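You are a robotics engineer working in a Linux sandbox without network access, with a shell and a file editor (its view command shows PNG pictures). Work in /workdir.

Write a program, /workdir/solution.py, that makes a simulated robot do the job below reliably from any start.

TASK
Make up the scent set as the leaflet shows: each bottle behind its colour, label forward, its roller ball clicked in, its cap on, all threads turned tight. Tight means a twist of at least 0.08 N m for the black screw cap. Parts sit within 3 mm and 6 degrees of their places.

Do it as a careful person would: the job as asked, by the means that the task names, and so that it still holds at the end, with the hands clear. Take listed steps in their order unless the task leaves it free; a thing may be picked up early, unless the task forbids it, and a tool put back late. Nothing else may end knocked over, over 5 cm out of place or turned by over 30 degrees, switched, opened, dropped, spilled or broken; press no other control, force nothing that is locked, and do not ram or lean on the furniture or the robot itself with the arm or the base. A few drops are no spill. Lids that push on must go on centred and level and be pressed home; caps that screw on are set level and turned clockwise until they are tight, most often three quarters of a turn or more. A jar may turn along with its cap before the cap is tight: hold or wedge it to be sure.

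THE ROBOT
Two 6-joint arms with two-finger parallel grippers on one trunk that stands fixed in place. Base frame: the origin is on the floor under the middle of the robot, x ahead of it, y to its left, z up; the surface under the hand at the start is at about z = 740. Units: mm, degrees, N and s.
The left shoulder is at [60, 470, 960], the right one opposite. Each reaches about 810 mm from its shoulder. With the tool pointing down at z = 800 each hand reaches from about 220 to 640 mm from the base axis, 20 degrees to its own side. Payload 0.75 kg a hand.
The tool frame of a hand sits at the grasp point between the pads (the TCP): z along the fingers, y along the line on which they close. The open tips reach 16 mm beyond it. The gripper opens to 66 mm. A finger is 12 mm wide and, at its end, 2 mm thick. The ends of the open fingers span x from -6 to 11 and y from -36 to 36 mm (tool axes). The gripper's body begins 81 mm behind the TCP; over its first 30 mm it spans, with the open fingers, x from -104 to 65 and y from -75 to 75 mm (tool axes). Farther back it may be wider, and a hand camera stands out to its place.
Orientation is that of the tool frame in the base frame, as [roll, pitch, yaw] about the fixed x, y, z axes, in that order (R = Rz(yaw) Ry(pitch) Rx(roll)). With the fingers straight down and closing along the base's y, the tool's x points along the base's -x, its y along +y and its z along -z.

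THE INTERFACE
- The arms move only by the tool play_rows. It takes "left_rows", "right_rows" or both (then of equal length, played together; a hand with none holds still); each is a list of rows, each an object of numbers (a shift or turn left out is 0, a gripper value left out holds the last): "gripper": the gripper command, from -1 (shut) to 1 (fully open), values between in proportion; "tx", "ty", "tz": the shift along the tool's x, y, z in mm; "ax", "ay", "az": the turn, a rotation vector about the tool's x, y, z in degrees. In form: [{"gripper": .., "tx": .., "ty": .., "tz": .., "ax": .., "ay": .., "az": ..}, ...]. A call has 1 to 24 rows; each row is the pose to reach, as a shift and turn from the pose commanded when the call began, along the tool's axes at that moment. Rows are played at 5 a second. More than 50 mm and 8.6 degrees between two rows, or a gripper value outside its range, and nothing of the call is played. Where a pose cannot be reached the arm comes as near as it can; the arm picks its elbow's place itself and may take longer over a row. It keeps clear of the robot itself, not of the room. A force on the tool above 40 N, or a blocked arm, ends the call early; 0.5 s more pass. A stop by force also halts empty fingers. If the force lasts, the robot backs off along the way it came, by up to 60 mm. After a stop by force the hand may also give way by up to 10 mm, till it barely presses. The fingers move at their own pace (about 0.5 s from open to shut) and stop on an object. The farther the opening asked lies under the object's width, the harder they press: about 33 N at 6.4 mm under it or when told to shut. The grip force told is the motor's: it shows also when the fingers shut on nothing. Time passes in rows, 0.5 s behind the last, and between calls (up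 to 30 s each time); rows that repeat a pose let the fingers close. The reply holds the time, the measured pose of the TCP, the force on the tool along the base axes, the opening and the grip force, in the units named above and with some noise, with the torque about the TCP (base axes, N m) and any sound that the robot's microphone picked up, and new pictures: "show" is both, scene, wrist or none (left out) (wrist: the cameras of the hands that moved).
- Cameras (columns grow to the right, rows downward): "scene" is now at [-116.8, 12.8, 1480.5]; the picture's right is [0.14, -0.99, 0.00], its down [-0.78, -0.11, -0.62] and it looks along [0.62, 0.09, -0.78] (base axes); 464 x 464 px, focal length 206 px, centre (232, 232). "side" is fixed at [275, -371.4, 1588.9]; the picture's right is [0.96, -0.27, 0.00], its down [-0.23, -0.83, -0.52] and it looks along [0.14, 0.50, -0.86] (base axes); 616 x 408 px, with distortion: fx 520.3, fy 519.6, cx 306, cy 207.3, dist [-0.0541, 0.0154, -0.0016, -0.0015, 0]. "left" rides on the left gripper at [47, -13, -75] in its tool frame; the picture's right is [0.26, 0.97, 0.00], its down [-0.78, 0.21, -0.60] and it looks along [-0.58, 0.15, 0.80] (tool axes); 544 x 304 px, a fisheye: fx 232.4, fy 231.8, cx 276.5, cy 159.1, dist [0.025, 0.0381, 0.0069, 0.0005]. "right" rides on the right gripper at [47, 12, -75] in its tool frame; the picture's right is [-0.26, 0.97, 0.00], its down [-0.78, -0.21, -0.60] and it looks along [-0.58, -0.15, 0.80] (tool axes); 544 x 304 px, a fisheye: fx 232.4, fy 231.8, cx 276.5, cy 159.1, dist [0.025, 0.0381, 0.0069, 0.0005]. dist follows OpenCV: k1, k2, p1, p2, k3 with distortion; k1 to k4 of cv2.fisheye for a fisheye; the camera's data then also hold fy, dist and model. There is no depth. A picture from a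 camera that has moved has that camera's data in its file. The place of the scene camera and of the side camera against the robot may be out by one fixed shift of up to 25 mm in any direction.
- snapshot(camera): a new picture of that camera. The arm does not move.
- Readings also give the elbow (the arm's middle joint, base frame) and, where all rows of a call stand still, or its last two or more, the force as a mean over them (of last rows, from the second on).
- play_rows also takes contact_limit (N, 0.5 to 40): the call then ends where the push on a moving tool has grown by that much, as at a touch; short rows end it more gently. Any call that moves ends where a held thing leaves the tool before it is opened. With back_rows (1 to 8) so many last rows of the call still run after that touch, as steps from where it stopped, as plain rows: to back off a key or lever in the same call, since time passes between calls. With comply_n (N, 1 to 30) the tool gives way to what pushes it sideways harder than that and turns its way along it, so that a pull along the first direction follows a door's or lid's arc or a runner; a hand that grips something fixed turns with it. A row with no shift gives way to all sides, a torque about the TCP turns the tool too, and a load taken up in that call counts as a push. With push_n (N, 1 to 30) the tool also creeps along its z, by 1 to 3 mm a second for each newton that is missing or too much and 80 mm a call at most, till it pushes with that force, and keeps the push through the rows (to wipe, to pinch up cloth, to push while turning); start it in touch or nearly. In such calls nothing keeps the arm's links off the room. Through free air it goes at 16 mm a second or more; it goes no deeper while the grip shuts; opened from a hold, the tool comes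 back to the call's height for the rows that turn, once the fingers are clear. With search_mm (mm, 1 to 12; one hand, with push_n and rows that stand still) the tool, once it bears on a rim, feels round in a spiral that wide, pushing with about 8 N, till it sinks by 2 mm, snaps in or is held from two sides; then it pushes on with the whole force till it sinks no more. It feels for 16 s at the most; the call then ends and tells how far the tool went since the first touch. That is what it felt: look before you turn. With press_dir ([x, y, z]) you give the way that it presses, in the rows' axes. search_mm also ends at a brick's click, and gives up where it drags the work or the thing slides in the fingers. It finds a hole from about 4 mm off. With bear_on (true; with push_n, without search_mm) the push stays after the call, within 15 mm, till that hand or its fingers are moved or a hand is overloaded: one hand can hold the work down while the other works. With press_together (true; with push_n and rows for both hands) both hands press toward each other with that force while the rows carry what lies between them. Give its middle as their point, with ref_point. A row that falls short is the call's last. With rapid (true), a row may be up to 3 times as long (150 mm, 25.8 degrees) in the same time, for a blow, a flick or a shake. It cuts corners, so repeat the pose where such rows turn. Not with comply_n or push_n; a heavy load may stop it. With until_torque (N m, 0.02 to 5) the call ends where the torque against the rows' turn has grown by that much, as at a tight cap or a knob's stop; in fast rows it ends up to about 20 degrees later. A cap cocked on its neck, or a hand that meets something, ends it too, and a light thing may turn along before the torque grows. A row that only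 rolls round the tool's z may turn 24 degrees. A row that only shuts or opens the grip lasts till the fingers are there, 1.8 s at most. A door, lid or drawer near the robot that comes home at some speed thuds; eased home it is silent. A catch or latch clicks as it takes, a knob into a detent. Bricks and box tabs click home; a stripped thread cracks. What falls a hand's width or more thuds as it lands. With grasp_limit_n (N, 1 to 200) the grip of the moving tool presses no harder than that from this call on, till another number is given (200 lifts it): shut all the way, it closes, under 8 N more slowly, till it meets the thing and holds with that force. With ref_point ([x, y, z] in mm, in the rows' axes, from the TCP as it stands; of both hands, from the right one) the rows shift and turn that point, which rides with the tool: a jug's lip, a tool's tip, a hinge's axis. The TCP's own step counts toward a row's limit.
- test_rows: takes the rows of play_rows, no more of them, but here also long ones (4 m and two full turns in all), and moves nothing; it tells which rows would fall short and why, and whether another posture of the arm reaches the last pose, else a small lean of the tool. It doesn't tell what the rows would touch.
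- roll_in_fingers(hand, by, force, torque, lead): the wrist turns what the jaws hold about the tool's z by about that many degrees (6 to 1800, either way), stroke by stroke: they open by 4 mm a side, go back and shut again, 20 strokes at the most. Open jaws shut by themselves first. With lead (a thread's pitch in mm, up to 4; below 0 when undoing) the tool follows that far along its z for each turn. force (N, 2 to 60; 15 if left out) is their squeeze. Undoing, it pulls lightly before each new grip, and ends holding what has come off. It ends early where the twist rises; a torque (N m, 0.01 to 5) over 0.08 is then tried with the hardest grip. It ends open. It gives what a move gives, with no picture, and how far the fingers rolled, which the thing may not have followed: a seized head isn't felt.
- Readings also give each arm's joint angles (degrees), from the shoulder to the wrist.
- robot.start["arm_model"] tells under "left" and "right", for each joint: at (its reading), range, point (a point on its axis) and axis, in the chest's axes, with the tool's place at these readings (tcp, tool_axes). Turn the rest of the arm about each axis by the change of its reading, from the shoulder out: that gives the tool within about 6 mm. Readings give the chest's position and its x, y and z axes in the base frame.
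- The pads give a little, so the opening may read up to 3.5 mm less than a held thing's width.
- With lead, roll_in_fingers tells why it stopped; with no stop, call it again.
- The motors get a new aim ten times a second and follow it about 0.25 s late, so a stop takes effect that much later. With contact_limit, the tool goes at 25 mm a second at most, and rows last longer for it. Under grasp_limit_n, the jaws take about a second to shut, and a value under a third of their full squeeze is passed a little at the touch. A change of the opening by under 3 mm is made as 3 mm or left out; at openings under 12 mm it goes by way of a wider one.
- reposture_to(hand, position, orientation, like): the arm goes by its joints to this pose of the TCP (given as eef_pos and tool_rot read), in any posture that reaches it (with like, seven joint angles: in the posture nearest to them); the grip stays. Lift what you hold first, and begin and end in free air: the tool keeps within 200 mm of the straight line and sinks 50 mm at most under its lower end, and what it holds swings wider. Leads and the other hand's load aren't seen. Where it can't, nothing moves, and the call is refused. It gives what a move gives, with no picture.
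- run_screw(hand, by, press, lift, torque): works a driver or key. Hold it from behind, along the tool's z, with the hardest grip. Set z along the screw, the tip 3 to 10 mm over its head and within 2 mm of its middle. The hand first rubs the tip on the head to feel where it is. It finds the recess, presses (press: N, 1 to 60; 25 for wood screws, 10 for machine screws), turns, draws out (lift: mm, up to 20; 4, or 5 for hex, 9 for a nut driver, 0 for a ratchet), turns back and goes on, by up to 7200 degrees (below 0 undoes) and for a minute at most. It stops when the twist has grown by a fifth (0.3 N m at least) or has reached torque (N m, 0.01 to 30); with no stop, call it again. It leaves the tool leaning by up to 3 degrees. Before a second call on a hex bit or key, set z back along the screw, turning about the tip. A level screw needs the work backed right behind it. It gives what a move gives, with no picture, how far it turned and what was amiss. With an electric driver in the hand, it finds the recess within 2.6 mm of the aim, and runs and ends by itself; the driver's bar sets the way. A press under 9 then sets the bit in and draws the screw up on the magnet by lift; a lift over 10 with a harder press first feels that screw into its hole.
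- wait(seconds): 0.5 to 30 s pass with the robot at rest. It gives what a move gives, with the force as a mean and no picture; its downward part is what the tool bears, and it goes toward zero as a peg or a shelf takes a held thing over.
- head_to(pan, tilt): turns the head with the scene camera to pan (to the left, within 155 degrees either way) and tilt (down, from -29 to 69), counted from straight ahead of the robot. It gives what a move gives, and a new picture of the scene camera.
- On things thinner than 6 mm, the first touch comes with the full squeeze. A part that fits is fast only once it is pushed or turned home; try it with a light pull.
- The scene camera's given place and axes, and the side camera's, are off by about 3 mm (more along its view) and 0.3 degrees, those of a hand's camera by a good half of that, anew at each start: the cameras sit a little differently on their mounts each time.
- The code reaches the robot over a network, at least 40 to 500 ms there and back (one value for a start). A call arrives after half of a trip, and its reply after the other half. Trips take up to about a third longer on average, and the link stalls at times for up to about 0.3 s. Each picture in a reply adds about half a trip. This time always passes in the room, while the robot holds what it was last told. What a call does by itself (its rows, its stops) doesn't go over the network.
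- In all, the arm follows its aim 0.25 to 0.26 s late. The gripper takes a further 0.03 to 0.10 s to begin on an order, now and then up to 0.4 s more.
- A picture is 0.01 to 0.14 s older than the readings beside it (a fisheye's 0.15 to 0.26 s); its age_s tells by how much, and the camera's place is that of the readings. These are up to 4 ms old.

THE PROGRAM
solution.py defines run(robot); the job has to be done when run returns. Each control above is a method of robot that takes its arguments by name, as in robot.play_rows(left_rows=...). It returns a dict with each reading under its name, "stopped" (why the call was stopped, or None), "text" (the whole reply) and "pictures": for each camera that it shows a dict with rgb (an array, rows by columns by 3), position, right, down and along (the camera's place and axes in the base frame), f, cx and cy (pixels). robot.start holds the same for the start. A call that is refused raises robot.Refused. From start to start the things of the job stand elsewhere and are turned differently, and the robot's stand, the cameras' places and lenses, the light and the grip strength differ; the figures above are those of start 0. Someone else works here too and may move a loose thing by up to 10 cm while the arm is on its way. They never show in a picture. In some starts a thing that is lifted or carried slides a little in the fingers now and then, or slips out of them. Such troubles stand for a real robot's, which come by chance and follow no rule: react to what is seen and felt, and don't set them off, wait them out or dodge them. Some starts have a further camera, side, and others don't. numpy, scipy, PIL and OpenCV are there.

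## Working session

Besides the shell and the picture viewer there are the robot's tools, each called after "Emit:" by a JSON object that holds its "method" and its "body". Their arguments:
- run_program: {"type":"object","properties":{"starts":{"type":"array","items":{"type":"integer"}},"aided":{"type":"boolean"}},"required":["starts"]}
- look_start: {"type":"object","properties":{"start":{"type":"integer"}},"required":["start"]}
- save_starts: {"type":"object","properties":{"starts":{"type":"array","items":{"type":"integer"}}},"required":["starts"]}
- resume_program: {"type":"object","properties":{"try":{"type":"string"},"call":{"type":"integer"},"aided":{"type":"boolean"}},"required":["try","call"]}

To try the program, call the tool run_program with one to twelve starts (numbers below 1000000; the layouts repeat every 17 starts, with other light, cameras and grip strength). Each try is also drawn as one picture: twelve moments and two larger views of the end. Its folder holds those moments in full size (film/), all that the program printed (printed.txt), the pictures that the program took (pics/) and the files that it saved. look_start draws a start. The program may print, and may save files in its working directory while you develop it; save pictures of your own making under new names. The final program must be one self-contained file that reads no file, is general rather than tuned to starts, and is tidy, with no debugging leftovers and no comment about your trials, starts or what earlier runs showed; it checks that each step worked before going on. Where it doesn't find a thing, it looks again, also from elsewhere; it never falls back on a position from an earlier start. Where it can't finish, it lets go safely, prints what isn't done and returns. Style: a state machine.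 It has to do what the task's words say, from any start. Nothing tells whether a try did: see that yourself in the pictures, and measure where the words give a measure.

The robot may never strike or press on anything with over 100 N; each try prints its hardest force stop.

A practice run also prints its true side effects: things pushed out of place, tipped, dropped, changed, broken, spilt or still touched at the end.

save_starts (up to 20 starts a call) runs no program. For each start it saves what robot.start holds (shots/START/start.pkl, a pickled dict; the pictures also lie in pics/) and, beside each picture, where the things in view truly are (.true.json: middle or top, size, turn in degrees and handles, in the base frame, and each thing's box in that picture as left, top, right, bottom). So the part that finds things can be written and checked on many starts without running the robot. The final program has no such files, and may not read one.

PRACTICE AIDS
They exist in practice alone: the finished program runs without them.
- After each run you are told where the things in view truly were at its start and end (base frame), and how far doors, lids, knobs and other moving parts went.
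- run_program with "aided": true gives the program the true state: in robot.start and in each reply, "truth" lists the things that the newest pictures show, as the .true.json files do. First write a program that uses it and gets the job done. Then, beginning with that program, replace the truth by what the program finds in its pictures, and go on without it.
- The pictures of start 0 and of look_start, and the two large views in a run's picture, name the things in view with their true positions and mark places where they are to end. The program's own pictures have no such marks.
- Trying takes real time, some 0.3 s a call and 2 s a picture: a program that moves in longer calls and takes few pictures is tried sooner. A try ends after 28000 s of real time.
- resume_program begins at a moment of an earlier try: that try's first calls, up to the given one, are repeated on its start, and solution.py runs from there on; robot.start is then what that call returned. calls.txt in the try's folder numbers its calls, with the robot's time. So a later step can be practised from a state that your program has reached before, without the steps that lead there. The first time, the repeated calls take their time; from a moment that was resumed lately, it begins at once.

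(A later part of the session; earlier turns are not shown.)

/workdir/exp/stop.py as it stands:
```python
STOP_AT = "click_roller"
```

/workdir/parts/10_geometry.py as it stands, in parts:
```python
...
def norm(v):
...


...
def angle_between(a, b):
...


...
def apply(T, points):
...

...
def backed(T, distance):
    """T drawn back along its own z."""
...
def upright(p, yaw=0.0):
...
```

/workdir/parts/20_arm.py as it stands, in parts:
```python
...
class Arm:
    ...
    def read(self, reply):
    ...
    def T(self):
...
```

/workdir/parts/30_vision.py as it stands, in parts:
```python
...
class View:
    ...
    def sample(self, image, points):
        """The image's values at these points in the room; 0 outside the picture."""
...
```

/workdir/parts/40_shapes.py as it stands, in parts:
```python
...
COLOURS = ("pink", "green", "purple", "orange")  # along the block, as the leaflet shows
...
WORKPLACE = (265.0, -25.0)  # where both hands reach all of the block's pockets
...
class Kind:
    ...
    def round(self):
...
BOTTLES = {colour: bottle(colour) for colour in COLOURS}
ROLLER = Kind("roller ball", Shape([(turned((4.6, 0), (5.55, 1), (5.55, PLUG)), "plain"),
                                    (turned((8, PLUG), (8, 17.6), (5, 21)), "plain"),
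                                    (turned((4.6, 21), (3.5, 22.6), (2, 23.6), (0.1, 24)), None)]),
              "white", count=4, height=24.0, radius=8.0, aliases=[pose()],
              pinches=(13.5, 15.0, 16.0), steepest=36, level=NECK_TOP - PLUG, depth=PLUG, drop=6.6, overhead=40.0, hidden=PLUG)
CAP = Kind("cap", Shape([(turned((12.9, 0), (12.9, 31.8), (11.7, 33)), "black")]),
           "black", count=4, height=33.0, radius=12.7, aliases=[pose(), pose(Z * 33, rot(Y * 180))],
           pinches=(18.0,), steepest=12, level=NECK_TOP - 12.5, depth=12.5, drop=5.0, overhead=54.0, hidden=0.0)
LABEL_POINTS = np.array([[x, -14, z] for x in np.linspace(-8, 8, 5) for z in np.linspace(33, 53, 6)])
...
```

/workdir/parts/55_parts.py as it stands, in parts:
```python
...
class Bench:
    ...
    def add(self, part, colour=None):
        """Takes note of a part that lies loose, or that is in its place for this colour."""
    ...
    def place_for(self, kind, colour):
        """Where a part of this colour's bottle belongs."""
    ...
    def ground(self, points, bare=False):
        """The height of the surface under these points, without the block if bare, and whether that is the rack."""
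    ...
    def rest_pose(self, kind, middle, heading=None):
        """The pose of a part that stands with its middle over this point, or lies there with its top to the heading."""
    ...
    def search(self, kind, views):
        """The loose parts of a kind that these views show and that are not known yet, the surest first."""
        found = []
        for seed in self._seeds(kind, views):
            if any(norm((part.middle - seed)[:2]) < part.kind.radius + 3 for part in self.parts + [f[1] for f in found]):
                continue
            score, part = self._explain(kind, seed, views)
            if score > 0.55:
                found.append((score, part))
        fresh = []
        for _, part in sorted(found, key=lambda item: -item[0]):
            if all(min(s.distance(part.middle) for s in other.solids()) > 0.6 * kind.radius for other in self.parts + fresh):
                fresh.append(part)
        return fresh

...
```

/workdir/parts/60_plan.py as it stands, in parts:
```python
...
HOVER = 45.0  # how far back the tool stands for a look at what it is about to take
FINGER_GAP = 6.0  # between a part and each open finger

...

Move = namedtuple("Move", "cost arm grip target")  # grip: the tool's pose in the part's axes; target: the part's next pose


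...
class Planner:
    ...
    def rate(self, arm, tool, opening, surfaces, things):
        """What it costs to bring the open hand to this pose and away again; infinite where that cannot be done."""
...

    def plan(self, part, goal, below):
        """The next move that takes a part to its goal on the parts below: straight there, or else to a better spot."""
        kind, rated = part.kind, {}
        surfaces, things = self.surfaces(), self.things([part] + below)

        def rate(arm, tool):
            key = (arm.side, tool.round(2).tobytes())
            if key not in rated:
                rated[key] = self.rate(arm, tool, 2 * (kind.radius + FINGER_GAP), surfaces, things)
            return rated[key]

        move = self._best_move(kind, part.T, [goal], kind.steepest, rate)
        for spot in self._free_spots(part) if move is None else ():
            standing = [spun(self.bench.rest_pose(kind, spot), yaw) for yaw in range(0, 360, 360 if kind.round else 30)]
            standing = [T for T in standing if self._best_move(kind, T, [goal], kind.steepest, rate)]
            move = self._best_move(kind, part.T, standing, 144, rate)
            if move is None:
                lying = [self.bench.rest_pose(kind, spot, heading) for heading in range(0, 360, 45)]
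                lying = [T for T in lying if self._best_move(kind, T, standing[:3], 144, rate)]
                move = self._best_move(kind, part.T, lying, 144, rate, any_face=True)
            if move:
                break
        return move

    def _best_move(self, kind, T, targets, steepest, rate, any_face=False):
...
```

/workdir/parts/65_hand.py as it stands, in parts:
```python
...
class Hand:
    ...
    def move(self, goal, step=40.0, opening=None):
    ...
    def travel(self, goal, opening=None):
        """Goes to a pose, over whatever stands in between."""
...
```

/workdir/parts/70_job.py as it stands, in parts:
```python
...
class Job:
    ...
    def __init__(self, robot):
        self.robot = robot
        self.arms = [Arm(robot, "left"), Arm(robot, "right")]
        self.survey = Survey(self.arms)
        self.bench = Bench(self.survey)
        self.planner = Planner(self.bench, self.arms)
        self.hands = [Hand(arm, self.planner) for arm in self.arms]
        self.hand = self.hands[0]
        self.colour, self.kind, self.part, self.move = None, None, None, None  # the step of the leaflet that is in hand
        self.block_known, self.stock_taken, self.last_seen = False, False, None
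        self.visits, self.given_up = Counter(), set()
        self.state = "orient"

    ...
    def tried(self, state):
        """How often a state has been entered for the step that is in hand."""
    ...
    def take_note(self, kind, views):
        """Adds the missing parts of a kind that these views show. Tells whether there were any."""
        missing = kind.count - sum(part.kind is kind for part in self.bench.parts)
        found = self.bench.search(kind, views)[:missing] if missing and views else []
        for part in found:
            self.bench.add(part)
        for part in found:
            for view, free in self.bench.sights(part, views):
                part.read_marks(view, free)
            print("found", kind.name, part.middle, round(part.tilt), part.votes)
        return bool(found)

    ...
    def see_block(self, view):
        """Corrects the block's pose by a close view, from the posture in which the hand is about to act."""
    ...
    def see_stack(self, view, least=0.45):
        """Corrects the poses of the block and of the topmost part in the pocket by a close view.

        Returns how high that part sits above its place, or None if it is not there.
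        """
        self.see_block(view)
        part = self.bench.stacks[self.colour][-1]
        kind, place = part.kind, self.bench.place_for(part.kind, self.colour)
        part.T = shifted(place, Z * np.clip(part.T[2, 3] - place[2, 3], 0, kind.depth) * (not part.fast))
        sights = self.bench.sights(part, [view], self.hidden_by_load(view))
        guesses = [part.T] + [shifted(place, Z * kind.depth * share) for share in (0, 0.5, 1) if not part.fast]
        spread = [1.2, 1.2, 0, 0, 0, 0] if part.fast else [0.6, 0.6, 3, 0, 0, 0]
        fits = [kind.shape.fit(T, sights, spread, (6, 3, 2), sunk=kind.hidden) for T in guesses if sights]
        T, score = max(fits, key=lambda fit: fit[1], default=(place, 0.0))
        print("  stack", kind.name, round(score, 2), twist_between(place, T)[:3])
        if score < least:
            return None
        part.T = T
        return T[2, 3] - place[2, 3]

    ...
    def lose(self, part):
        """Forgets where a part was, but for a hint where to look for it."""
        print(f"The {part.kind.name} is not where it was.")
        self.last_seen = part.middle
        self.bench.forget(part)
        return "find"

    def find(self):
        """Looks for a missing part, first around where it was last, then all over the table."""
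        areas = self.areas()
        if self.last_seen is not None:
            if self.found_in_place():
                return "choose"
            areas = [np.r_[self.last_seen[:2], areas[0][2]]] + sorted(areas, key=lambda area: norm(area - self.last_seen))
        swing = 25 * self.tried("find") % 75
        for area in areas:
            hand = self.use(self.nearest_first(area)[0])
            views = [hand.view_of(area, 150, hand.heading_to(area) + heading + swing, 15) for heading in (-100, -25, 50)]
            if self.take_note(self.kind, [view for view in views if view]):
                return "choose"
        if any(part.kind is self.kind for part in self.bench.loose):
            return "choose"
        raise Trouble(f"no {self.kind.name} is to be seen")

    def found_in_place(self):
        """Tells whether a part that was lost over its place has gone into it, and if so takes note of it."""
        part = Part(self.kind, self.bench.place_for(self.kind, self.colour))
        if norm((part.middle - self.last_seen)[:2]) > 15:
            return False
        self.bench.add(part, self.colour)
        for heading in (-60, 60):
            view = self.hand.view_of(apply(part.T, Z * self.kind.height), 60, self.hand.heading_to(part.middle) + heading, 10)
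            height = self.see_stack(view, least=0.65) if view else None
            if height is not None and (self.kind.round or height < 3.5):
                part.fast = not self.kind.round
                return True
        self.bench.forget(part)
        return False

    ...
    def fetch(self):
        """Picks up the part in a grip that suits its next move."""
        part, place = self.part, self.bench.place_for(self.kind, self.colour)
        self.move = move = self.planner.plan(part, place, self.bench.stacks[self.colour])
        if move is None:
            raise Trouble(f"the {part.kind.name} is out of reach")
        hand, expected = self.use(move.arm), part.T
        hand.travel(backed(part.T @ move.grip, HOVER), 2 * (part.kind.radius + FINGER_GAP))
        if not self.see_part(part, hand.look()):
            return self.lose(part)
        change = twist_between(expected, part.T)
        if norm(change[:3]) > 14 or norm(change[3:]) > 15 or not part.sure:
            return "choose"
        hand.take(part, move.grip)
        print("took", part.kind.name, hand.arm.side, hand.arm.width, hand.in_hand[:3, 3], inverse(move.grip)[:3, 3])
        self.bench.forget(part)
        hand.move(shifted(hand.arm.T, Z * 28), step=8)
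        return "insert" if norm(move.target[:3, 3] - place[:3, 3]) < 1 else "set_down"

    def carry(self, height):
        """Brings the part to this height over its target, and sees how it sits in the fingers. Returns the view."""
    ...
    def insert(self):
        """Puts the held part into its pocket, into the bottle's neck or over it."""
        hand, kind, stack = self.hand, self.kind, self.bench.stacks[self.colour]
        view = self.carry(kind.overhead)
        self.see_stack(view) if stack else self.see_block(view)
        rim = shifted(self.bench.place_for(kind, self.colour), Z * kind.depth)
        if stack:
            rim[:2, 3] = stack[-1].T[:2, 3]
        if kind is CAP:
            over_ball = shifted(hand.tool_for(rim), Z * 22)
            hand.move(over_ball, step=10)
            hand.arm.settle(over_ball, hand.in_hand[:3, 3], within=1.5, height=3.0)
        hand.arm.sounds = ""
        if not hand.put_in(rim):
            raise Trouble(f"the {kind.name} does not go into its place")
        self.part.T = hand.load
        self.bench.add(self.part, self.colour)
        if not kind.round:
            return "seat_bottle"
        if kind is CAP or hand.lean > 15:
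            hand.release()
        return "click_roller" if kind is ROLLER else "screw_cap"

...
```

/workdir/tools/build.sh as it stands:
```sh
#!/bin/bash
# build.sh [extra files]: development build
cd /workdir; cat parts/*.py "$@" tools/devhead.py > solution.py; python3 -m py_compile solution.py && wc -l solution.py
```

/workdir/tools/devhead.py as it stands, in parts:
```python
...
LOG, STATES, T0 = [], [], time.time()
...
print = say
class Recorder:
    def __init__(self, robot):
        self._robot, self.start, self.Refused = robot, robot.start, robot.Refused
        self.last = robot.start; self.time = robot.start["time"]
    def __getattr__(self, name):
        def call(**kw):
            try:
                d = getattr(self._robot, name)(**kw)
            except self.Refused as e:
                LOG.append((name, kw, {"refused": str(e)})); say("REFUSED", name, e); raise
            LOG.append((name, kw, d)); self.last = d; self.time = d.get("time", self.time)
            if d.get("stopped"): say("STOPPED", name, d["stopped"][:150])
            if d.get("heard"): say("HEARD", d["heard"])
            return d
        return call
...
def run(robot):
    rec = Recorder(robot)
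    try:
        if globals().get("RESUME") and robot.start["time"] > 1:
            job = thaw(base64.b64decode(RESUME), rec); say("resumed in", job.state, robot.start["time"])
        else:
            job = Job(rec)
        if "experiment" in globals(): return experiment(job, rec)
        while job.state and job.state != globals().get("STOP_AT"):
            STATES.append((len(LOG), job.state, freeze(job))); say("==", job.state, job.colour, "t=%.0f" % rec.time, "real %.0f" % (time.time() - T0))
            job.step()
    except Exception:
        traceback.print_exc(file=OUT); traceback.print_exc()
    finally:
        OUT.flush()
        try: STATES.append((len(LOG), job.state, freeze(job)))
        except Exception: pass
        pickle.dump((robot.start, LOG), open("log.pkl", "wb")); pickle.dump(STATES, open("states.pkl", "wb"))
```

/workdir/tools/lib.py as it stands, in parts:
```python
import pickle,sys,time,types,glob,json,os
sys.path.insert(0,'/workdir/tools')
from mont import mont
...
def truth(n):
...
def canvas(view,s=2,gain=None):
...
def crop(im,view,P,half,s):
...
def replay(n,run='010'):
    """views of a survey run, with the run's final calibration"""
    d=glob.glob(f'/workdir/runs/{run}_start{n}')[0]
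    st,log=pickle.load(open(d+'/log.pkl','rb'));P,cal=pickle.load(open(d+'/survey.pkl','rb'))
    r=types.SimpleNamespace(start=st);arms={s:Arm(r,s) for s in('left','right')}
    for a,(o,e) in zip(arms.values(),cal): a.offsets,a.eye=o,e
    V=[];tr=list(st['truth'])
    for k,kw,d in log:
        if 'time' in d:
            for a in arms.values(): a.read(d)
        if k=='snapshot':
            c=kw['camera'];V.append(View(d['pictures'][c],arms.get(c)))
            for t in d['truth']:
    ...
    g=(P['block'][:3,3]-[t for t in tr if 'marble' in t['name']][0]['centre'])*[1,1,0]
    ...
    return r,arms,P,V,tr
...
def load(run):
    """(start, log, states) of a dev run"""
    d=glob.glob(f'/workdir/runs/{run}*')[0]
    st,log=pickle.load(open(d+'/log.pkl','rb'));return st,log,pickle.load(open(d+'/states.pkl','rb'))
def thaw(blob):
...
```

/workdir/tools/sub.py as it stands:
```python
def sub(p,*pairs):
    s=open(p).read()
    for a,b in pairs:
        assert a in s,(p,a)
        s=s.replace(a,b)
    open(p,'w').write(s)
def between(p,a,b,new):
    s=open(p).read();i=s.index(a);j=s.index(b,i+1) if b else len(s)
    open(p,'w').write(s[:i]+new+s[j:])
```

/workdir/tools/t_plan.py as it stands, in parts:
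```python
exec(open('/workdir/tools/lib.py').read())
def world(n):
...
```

```bash
cd /workdir && cat > /tmp/ed.py <<'E'
import sys; sys.path.insert(0,'/workdir/tools')
from sub import *
sub('parts/70_job.py',("        self.see_stack(view) if stack else self.see_block(view)\n","        self.see_stack(self.carry(kind.overhead))\n"),
("        view = self.carry(kind.overhead)\n",""),
('''        self.see_block(view)
        part = self.bench.stacks[self.colour][-1]
''','''        self.see_block(view)
        if not self.bench.stacks[self.colour]:
            return None
        part = self.bench.stacks[self.colour][-1]
'''))
sub('tools/devhead.py',("LOG.append((name, kw, d)); self.last","LOG.append((name, kw, packed(d))); self.last"),
("class Recorder:",'''cv2.setNumThreads(1)
def packed(d):
    if not d.get("pictures"): return {k: v for k, v in d.items() if k != "truth"}
    opts = [cv2.IMWRITE_JPEG_QUALITY, 96, cv2.IMWRITE_JPEG_SAMPLING_FACTOR, cv2.IMWRITE_JPEG_SAMPLING_FACTOR_444]
    return {**d, "pictures": {c: {**p, "rgb": cv2.imencode(".jpg", np.ascontiguousarray(p["rgb"][..., ::-1]), opts)[1]} for c, p in d["pictures"].items()}}
class Recorder:'''),
('''"real %.0f" % (time.time() - T0))''','''"real %.0f cpu %.0f" % (time.time() - T0, time.process_time()))'''),
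('''        while job.state and job.state != globals().get("STOP_AT"):''','''        while job.state and job.state != globals().get("STOP_AT") and rec.time < globals().get("STOP_TIME", 1e9):'''))
sub('tools/lib.py',("    st,log=pickle.load(open(d+'/log.pkl','rb'));return st,log,pickle.load(open(d+'/states.pkl','rb'))",
"""    st,log=pickle.load(open(d+'/log.pkl','rb'))
    for k,kw,r in log:
        for p in (r.get('pictures') or {}).values():
            if p['rgb'].ndim<3: p['rgb']=cv2.imdecode(p['rgb'],1)[...,::-1]
    return st,log,pickle.load(open(d+'/states.pkl','rb'))"""))
E
python3 /tmp/ed.py; free -g | head -2; cat tools/t_plan.py; ls -la runs/010_start14; python3 -c "
import cv2,numpy as np
print(cv2.__version__, cv2.IMWRITE_JPEG_SAMPLING_FACTOR_444)"
```

```text
               total        used        free      shared  buff/cache   available
Mem:               3           0           3           0           0           3
exec(open('/workdir/tools/lib.py').read())
def world(n):
    r=fake(n);arms=[Arm(r,s) for s in('left','right')];S=Survey(arms);B=Bench(S);tr=truth(n)
    for t in tr:
        if 'board' in t['name']: S.poses['board']=upright([*t['centre'][:2],753],(t['yaw']+45)%90-45)
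        if 'marble' in t['name']: S.poses['block']=upright([*t['centre'][:2],787],t['yaw'])
    for t in tr:
        k=CAP if 'cap' in t['name'] else ROLLER if 'roller' in t['name'] else BOTTLES.get(t['name'].split()[0]) if 'bottle' in t['name'] else None
        if k and not any(norm((p.middle-t['centre'])[:2])<6 for p in B.loose):
            B.loose.append(Part(k,B.rest_pose(k,t['centre'],t['yaw']+90) if t.get('tilt',0)>45 else spun(B.rest_pose(k,t['centre']),t['yaw'])))
    return arms,S,B,Planner(B,arms)
if __name__=='__main__':
  for n in map(int,sys.argv[1:]):
    arms,S,B,P=world(n);t0=time.time();s=f'{n} {len(B.loose)}p blk {B.block[:2,3].round()} {heading_of(B.block[:3,0]):.0f}:'
    for i in range(4):
        path=P.block_path();g=P.block_grip(path)
        if g is None: s+=' NOGRIP';break
        s+=f' {g[0].side[0]} {g[1][:2,3].round()} l{angle_between(-Z,g[1][:3,2]):.0f} {len(g[3])}/{len(path)}'
        S.poses['block']=upright([*g[3][-1][:2],774 if len(g[3])==len(path) else 787],g[3][-1][2])
        if P.block_is_handy(): break
    s+=' %.0fs |'%(time.time()-t0);t0=time.time()
    for lvl in range(3):
        for c in COLOURS:
            k=[BOTTLES[c],ROLLER,CAP][lvl];ps=sorted([p for p in B.loose if p.kind is k],key=lambda p:p.middle[0])
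            if not ps: s+=' -';continue
            p=ps[0];goal=B.block@pose(POCKETS[c]+Z*([0,NECK_TOP-PLUG,SHOULDER][lvl]-POCKET_DEPTH));s+=' '
            for i in range(4):
                m=P.plan(p,goal,B.stacks[c])
                if m is None: s+='NONE';break
                s+=f'{m.arm.side[0]}{angle_between(-Z,m.grip[:3,2]):.0f}';p.T=m.target
                if norm(p.T[:3,3]-goal[:3,3])<1: break
            B.loose.remove(p);p.T=goal;B.stacks[c].append(p)
        s+=' |'
    print(s,'%.0fs'%(time.time()-t0),flush=True)
total 15796
drwxr-xr-x  2 agent agent    4096 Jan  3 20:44 .
drwxr-xr-x 37 agent agent    4096 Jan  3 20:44 ..
-rw-r--r--  1 agent agent     553 Jan  1  1970 calls.txt
-rw-r--r--  1 agent agent  980517 Jan  1  1970 film.png
-rw-r--r--  1 agent agent 5994780 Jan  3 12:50 keep.pkl
-rw-r--r--  1 agent agent 9131368 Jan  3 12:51 log.pkl
-rw-r--r--  1 agent agent    1372 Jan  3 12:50 out.txt
-rw-r--r--  1 agent agent       0 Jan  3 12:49 printed.txt
-rw-r--r--  1 agent agent   40393 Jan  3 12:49 solution.py
-rw-r--r--  1 agent agent     944 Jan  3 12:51 survey.pkl
4.12.0 1118481
```

```bash
cd /workdir && export OMP_NUM_THREADS=1 OPENBLAS_NUM_THREADS=1; (python3 tools/t_plan.py 0 2 3 4 5 6 7 8 > /tmp/p1.txt 2>&1 &  python3 tools/t_plan.py 9 10 11 12 13 14 15 16 > /tmp/p2.txt 2>&1; wait); cat /tmp/p1.txt /tmp/p2.txt; python3 - <<'E'
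exec(open('/workdir/tools/lib.py').read())
for t in truth(14):
    if 'centre' in t: print(t['name'],t['centre'],t.get('yaw'),t.get('tilt'))
E
```

```text
0 12p blk [440. 108.] 13: l [-0.  6.] l0 23/23 2s | l24 l12 l0 l0 | r0 r0 r12 r24 | r0 r0 r0 r12 | 4s
2 12p blk [500. 104.] -15: l [-0.  6.] l0 27/27 1s | l0 l12 l12 l24 | r12 r12 r12 r24 | r12 r0 r12 r12 | 6s
3 12p blk [453. 154.] -143: l [ 0. 12.] l0 24/24 2s | l0 l0 l12 l24 | r12 r12 r24 r24 | r12 r0 r12 r12 | 6s
4 12p blk [399. 129.] 166: l [ 0. 12.] l0 23/23 2s | l24 l12 l0 l0 | r0 r0 r12 r24 | r96r48r0 r96r48r0 r12 r12 | 6s
5 12p blk [419.  76.] -112: l [ 0. 12.] l0 17/17 1s | l0 l12 l12 l24 | r12 r0 r12 r24 | r12 r0 r12 r12 | 6s
6 12p blk [462. 129.] 72: l [-0.  6.] l0 22/22 2s | l24 l12 l0 l0 | r0 r12 r24 r24 | r96r48r0 r48r0 r12 r12 | 6s
7 12p blk [436. 141.] -60: l [ 0. 12.] l0 21/21 1s | l0 l0 l12 l24 | r12 r24 r24 r36 | r12 r12 r12 r24r12 | 6s
8 12p blk [445. 129.] -163: l [ 0. 12.] l0 25/25 2s | l0 l0 l12 l12 | r12 r0 r12 r24 | r12 r0 r12 r12 | 6s
9 12p blk [422.   7.] -5: l [-0.  7.] l15 22/22 2s | l24 l0 l0 l0 | r0 r0 r12 r24 | r48r0 r0 r12 r12 | 5s
10 12p blk [469.  46.] -163: l [ 0. 11.] l15 23/23 2s | l0 l0 l12 l24 | r12 r0 r12 r24 | r12 r0 r120r48r0 r12 | 6s
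11 12p blk [459. -47.] 15: r [-25. -21.] l0 21/21 1s | l24 l0 l0 l0 | r0 r0 r0 r24 | r0 r0 r0 r12 | 4s
12 12p blk [433. 111.] 26: l [-0.  6.] l0 22/22 2s | l24 l12 l0 l0 | r0 r12 r24 r24 | r0 r0 r12 r12 | 5s
13 12p blk [455. -31.] 1: r [-25. -21.] l0 23/23 2s | l24 l0 l0 l0 | r0 r0 r12 r24 | r0 r48r0 r0 r12 | 4s
14 12p blk [396.  85.] -130: l [ 0. 12.] l0 17/17 2s | l0 l0 l12 l12 | NONE r0 r12 r12 | r12 r0 r0 r12 | 16s
15 12p blk [365. 122.] -59: l [ 0. 12.] l0 18/18 1s | l0 l0 l12 l24 | r12 r12 r24 r24 | r12 r0 r12 r120r48r0 | 8s
16 12p blk [432. 160.] -121: l [ 0. 12.] l0 22/22 2s | l0 l0 l12 l24 | r12 r24 r24 r24 | r12 r12 r12 r12 | 7s
marble tester block [396.0, 85.0, 769.0] -130.0 2
pink scent bottle [418.0, 311.0, 790.0] -93.0 0
green scent bottle [519.0, 241.0, 790.0] -85.0 0
purple scent bottle [417.0, 236.0, 790.0] 41.0 0
orange scent bottle [504.0, 322.0, 790.0] -158.0 0
roller ball [394.0, -83.0, 761.0] 141.0 90
black screw cap [396.0, -178.0, 769.0] -90.0 0
roller ball [450.0, -113.0, 768.0] -90.0 0
black screw cap [446.0, -190.0, 769.0] -90.0 0
roller ball [494.0, -114.0, 768.0] -90.0 0
black screw cap [496.0, -179.0, 769.0] -90.0 0
roller ball [538.0, -114.0, 768.0] -90.0 0
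black screw cap [546.0, -191.0, 769.0] -90.0 0
blue work board [473.0, 66.0, 752.0] -90.0 0
scent set leaflet [698.0, 42.0, 873.0] -95.0 0
```

```bash
cd /workdir && cat tools/t_find.py | head -30; sed -i 's/pinches=(13.5, 15.0, 16.0), steepest=36/pinches=(13.5, 15.0, 16.0), steepest=48/; s/pinches=(18.0,), steepest=12/pinches=(18.0,), steepest=24/' parts/40_shapes.py; cat > /tmp/a.py <<'E'
import sys; sys.argv=sys.argv[:1]
exec(open('/workdir/tools/t_plan.py').read())
for hd in range(0,360,30):
    arms,S,B,P=world(14)
    S.poses['block']=upright([*WORKPLACE,774],-90)
    for c in COLOURS:
        p=[p for p in B.loose if p.kind is BOTTLES[c]][0];B.loose.remove(p);p.T=B.place_for(p.kind,c);B.stacks[c].append(p)
    p=[p for p in B.loose if p.tilt>45][0]
    for c,o in zip(COLOURS,[o for o in B.loose if o.kind is ROLLER and o is not p]):
        B.loose.remove(o);o.T=B.place_for(ROLLER,c);B.stacks[c].append(o)
    p.T=B.rest_pose(ROLLER,p.middle,hd);goal=B.place_for(ROLLER,'orange');s='';t0=time.time()
    for i in range(4):
        m=P.plan(p,goal,B.stacks['orange'])
        if m is None: s+='NONE';break
        s+=f'{m.arm.side[0]}{angle_between(-Z,m.grip[:3,2]):.0f} ';p.T=m.target
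        if norm(p.T[:3,3]-goal[:3,3])<1: break
    print(hd,s,round(time.time()-t0),flush=True)
E
OMP_NUM_THREADS=1 python3 /tmp/a.py
```

```text
exec(open('/workdir/tools/lib.py').read())
for n in map(int,sys.argv[1:]):
    r,arms,P,V,tr=replay(n);S=Survey(list(arms.values()));S.poses=P;B=Bench(S);t0=time.time()
    _e=B._explain;scores={}
    def ex(k,s,v):
        o=_e(k,s,v);scores[id(o[1])]=o[0];allsc.append((round(o[0],2),o[1]));return o
    B._explain=ex;txt=[]
    for kind in list(BOTTLES.values())+[CAP,ROLLER]:
        allsc=[];vs=V[4:7] if not kind.round else V[10:13]
        F=B.search(kind,vs);B.loose+=F[:kind.count];want=[t for t in tr if kind.name.split()[0] in t['name'] ]
        s=kind.name[:3]+('' if len(F)==kind.count else ' COUNT %d'%len(F))
        for p in F:
            t=min(want,key=lambda t:norm(t['p']-p.middle));e=norm(t['p']-p.middle)
            s+=' %.2f'%scores[id(p)]+('' if e<3 and abs(t['tilt']-p.tilt)<8 else '(e%.0f tilt%.0f/%d)'%(e,p.tilt,t['tilt']))+('L%.0f'%wrap(heading_of(p.T[:3,2])-t['yaw']-90) if p.tilt>45 else '')
        false=[sc for sc,p in allsc if p is not None and min(norm(t['p']-p.middle) for t in want)>6]
        txt.append(s+' f%.2f'%max(false+[0]))
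    print(n,' | '.join(txt),'%.1fs'%(time.time()-t0))
0 NONE 9
30 NONE 9
60 r84 r48  1
90 l48  0
120 r96 r48  1
150 r84 r48  1
180 NONE 9
210 NONE 9
240 r84 r48  1
270 r96 r48  1
300 r84 r48  1
330 NONE 9
```

```bash
cd /workdir && OMP_NUM_THREADS=1 python3 tools/t_find.py 14; cat > /tmp/b.py <<'E'
exec(open('/workdir/tools/lib.py').read())
r,arms,P,V,tr=replay(14)
p=[t for t in tr if t.get('tilt',0)>45][0]['p']
cv2.imwrite('v/a.png',np.hstack([crop(canvas(v,4),v,p,250,4) for v in V[10:13]]))
E
python3 /tmp/b.py
```

```text
14 pin 0.83 f0.27 | gre 0.74 f0.25 | pur 0.78 f0.19 | ora 0.90(e3 tilt0/0) f0.00 | cap 0.99 0.97 0.96 0.91 f0.47 | rol 0.84(e4 tilt0/90) 0.81 0.79 0.78 f0.53 4.8s
```

View /workdir/v/a.png

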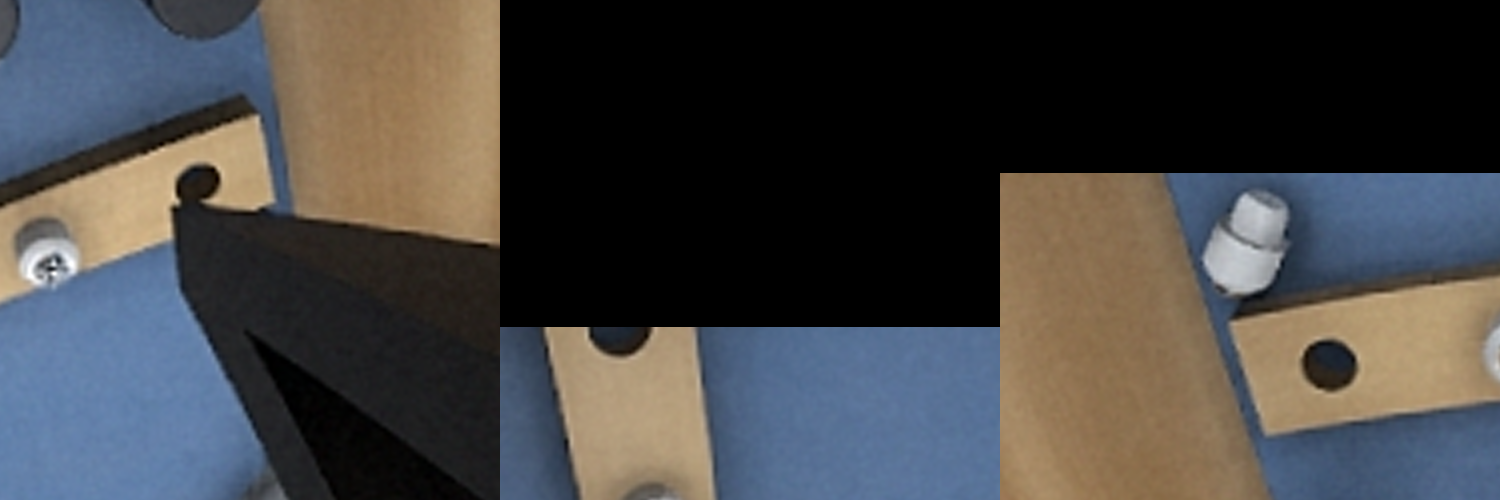

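```bash
cd /workdir && cat > /tmp/ed.py <<'E'
import sys; sys.path.insert(0,'/workdir/tools')
from sub import *
p='parts/60_plan.py'
sub(p,('''Move = namedtuple("Move", "cost arm grip target")  # grip: the tool's pose in the part's axes; target: the part's next pose
''','''# grip: the tool's pose in the part's axes; target: the part's next pose; gap: between the part and each open finger
Move = namedtuple("Move", "cost arm grip target gap", defaults=[FINGER_GAP])
'''),
("FINGER_GAP = 6.0  # between a part and each open finger","FINGER_GAP = 6.0"),
("    def plan(self, part, goal, below):","    def plan(self, part, goal, below, gap):"),
("rated[key] = self.rate(arm, tool, 2 * (kind.radius + FINGER_GAP), surfaces, things)","rated[key] = self.rate(arm, tool, 2 * (kind.radius + gap), surfaces, things)"),
('''            if move:
                break
        return move
''','''            if move:
                break
        return move and move._replace(gap=gap)
'''))
p='parts/70_job.py'
sub(p,("        self.move = move = self.planner.plan(part, place, self.bench.stacks[self.colour])\n",
'''        plans = (self.planner.plan(part, place, self.bench.stacks[self.colour], gap) for gap in (FINGER_GAP, 2.5))
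        self.move = move = next(filter(None, plans), None)
'''),
('''        hand.travel(backed(part.T @ move.grip, HOVER), 2 * (part.kind.radius + FINGER_GAP))
        if not self.see_part''','''        hand.travel(backed(part.T @ move.grip, HOVER), 2 * (part.kind.radius + move.gap))
        if not self.see_part'''),
("        self.block_known, self.stock_taken, self.last_seen = False, False, None\n",
"        self.block_known, self.stock_taken = False, False\n        self.hints = {}  # for each kind, where a part was lost or only glimpsed\n"),
("        self.last_seen = part.middle\n","        self.hints[part.kind] = part.middle\n"),
('''        areas = self.areas()
        if self.last_seen is not None:
            if self.found_in_place():
                return "choose"
            areas = [np.r_[self.last_seen[:2], areas[0][2]]] + sorted(areas, key=lambda area: norm(area - self.last_seen))
        swing = 25 * self.tried("find") % 75
        for area in areas:
''','''        if self.kind in self.hints and self.found_in_place():
            return "choose"
        near = self.hints.get(self.kind, apply(self.bench.board, Y * (-220 if self.kind.round else 220)))
        areas, swing = sorted(self.areas(), key=lambda area: norm(area - near)), 25 * self.tried("find") % 75
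        for _ in range(len(areas) + 3):
            if not areas and self.kind not in self.hints:
                break
            area = self.bench.rest_pose(CAP, self.hints.pop(self.kind))[:3, 3] + Z * 15 if self.kind in self.hints else areas.pop(0)
'''),
("norm((part.middle - self.last_seen)[:2]) > 15","norm((part.middle - self.hints[self.kind])[:2]) > 15"))
between(p,'''        found = self.bench.search(kind, views)[:missing]''','''        for part in found:
            for view, free''','''        found = []
        for part in self.bench.search(kind, views)[:missing] if missing and views else ():
            if sum(view.sample(view.free, np.vstack(part.corners)).mean() > 0.5 for view in views) > 1:
                self.bench.add(part)
                found.append(part)
            else:
                self.hints[kind] = part.middle
''')
sub(p,('''            area = self.bench.rest_pose(CAP, self.hints.pop(self.kind))[:3, 3] + Z * 15 if self.kind in self.hints else areas.pop(0)
''','''            area = self.hints.pop(self.kind) if self.kind in self.hints else areas.pop(0)
            area = np.r_[area[:2], self.bench.ground(area)[0] + 15]
'''),
('''Adds the missing parts of a kind that these views show.''','''Adds the missing parts of a kind that two of these views show.'''))
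sub('tools/t_plan.py',("m=P.plan(p,goal,B.stacks[c])","m=P.plan(p,goal,B.stacks[c],6.) or P.plan(p,goal,B.stacks[c],2.5)"))
sub('/tmp/a.py',("m=P.plan(p,goal,B.stacks['orange'])","m=P.plan(p,goal,B.stacks['orange'],6.) or P.plan(p,goal,B.stacks['orange'],2.5)"),("{m.arm.side[0]}","{m.gap} {m.arm.side[0]}"))
E
python3 /tmp/ed.py; OMP_NUM_THREADS=1 python3 /tmp/a.py; echo "STOP_TIME = 1700" > exp/stop.py; tools/build.sh exp/stop.py
```

```text
0 2.5 r84 6.0 r48  10
30 2.5 r84 6.0 r48  10
60 6.0 r84 6.0 r48  1
90 6.0 l48  0
120 6.0 r96 6.0 r48  1
150 6.0 r84 6.0 r48  1
180 2.5 r96 6.0 r48  10
210 2.5 r108 6.0 r48  10
240 6.0 r84 6.0 r48  1
270 6.0 r96 6.0 r48  1
300 6.0 r84 6.0 r48  1
330 2.5 r108 6.0 r48  10
2114 solution.py
```

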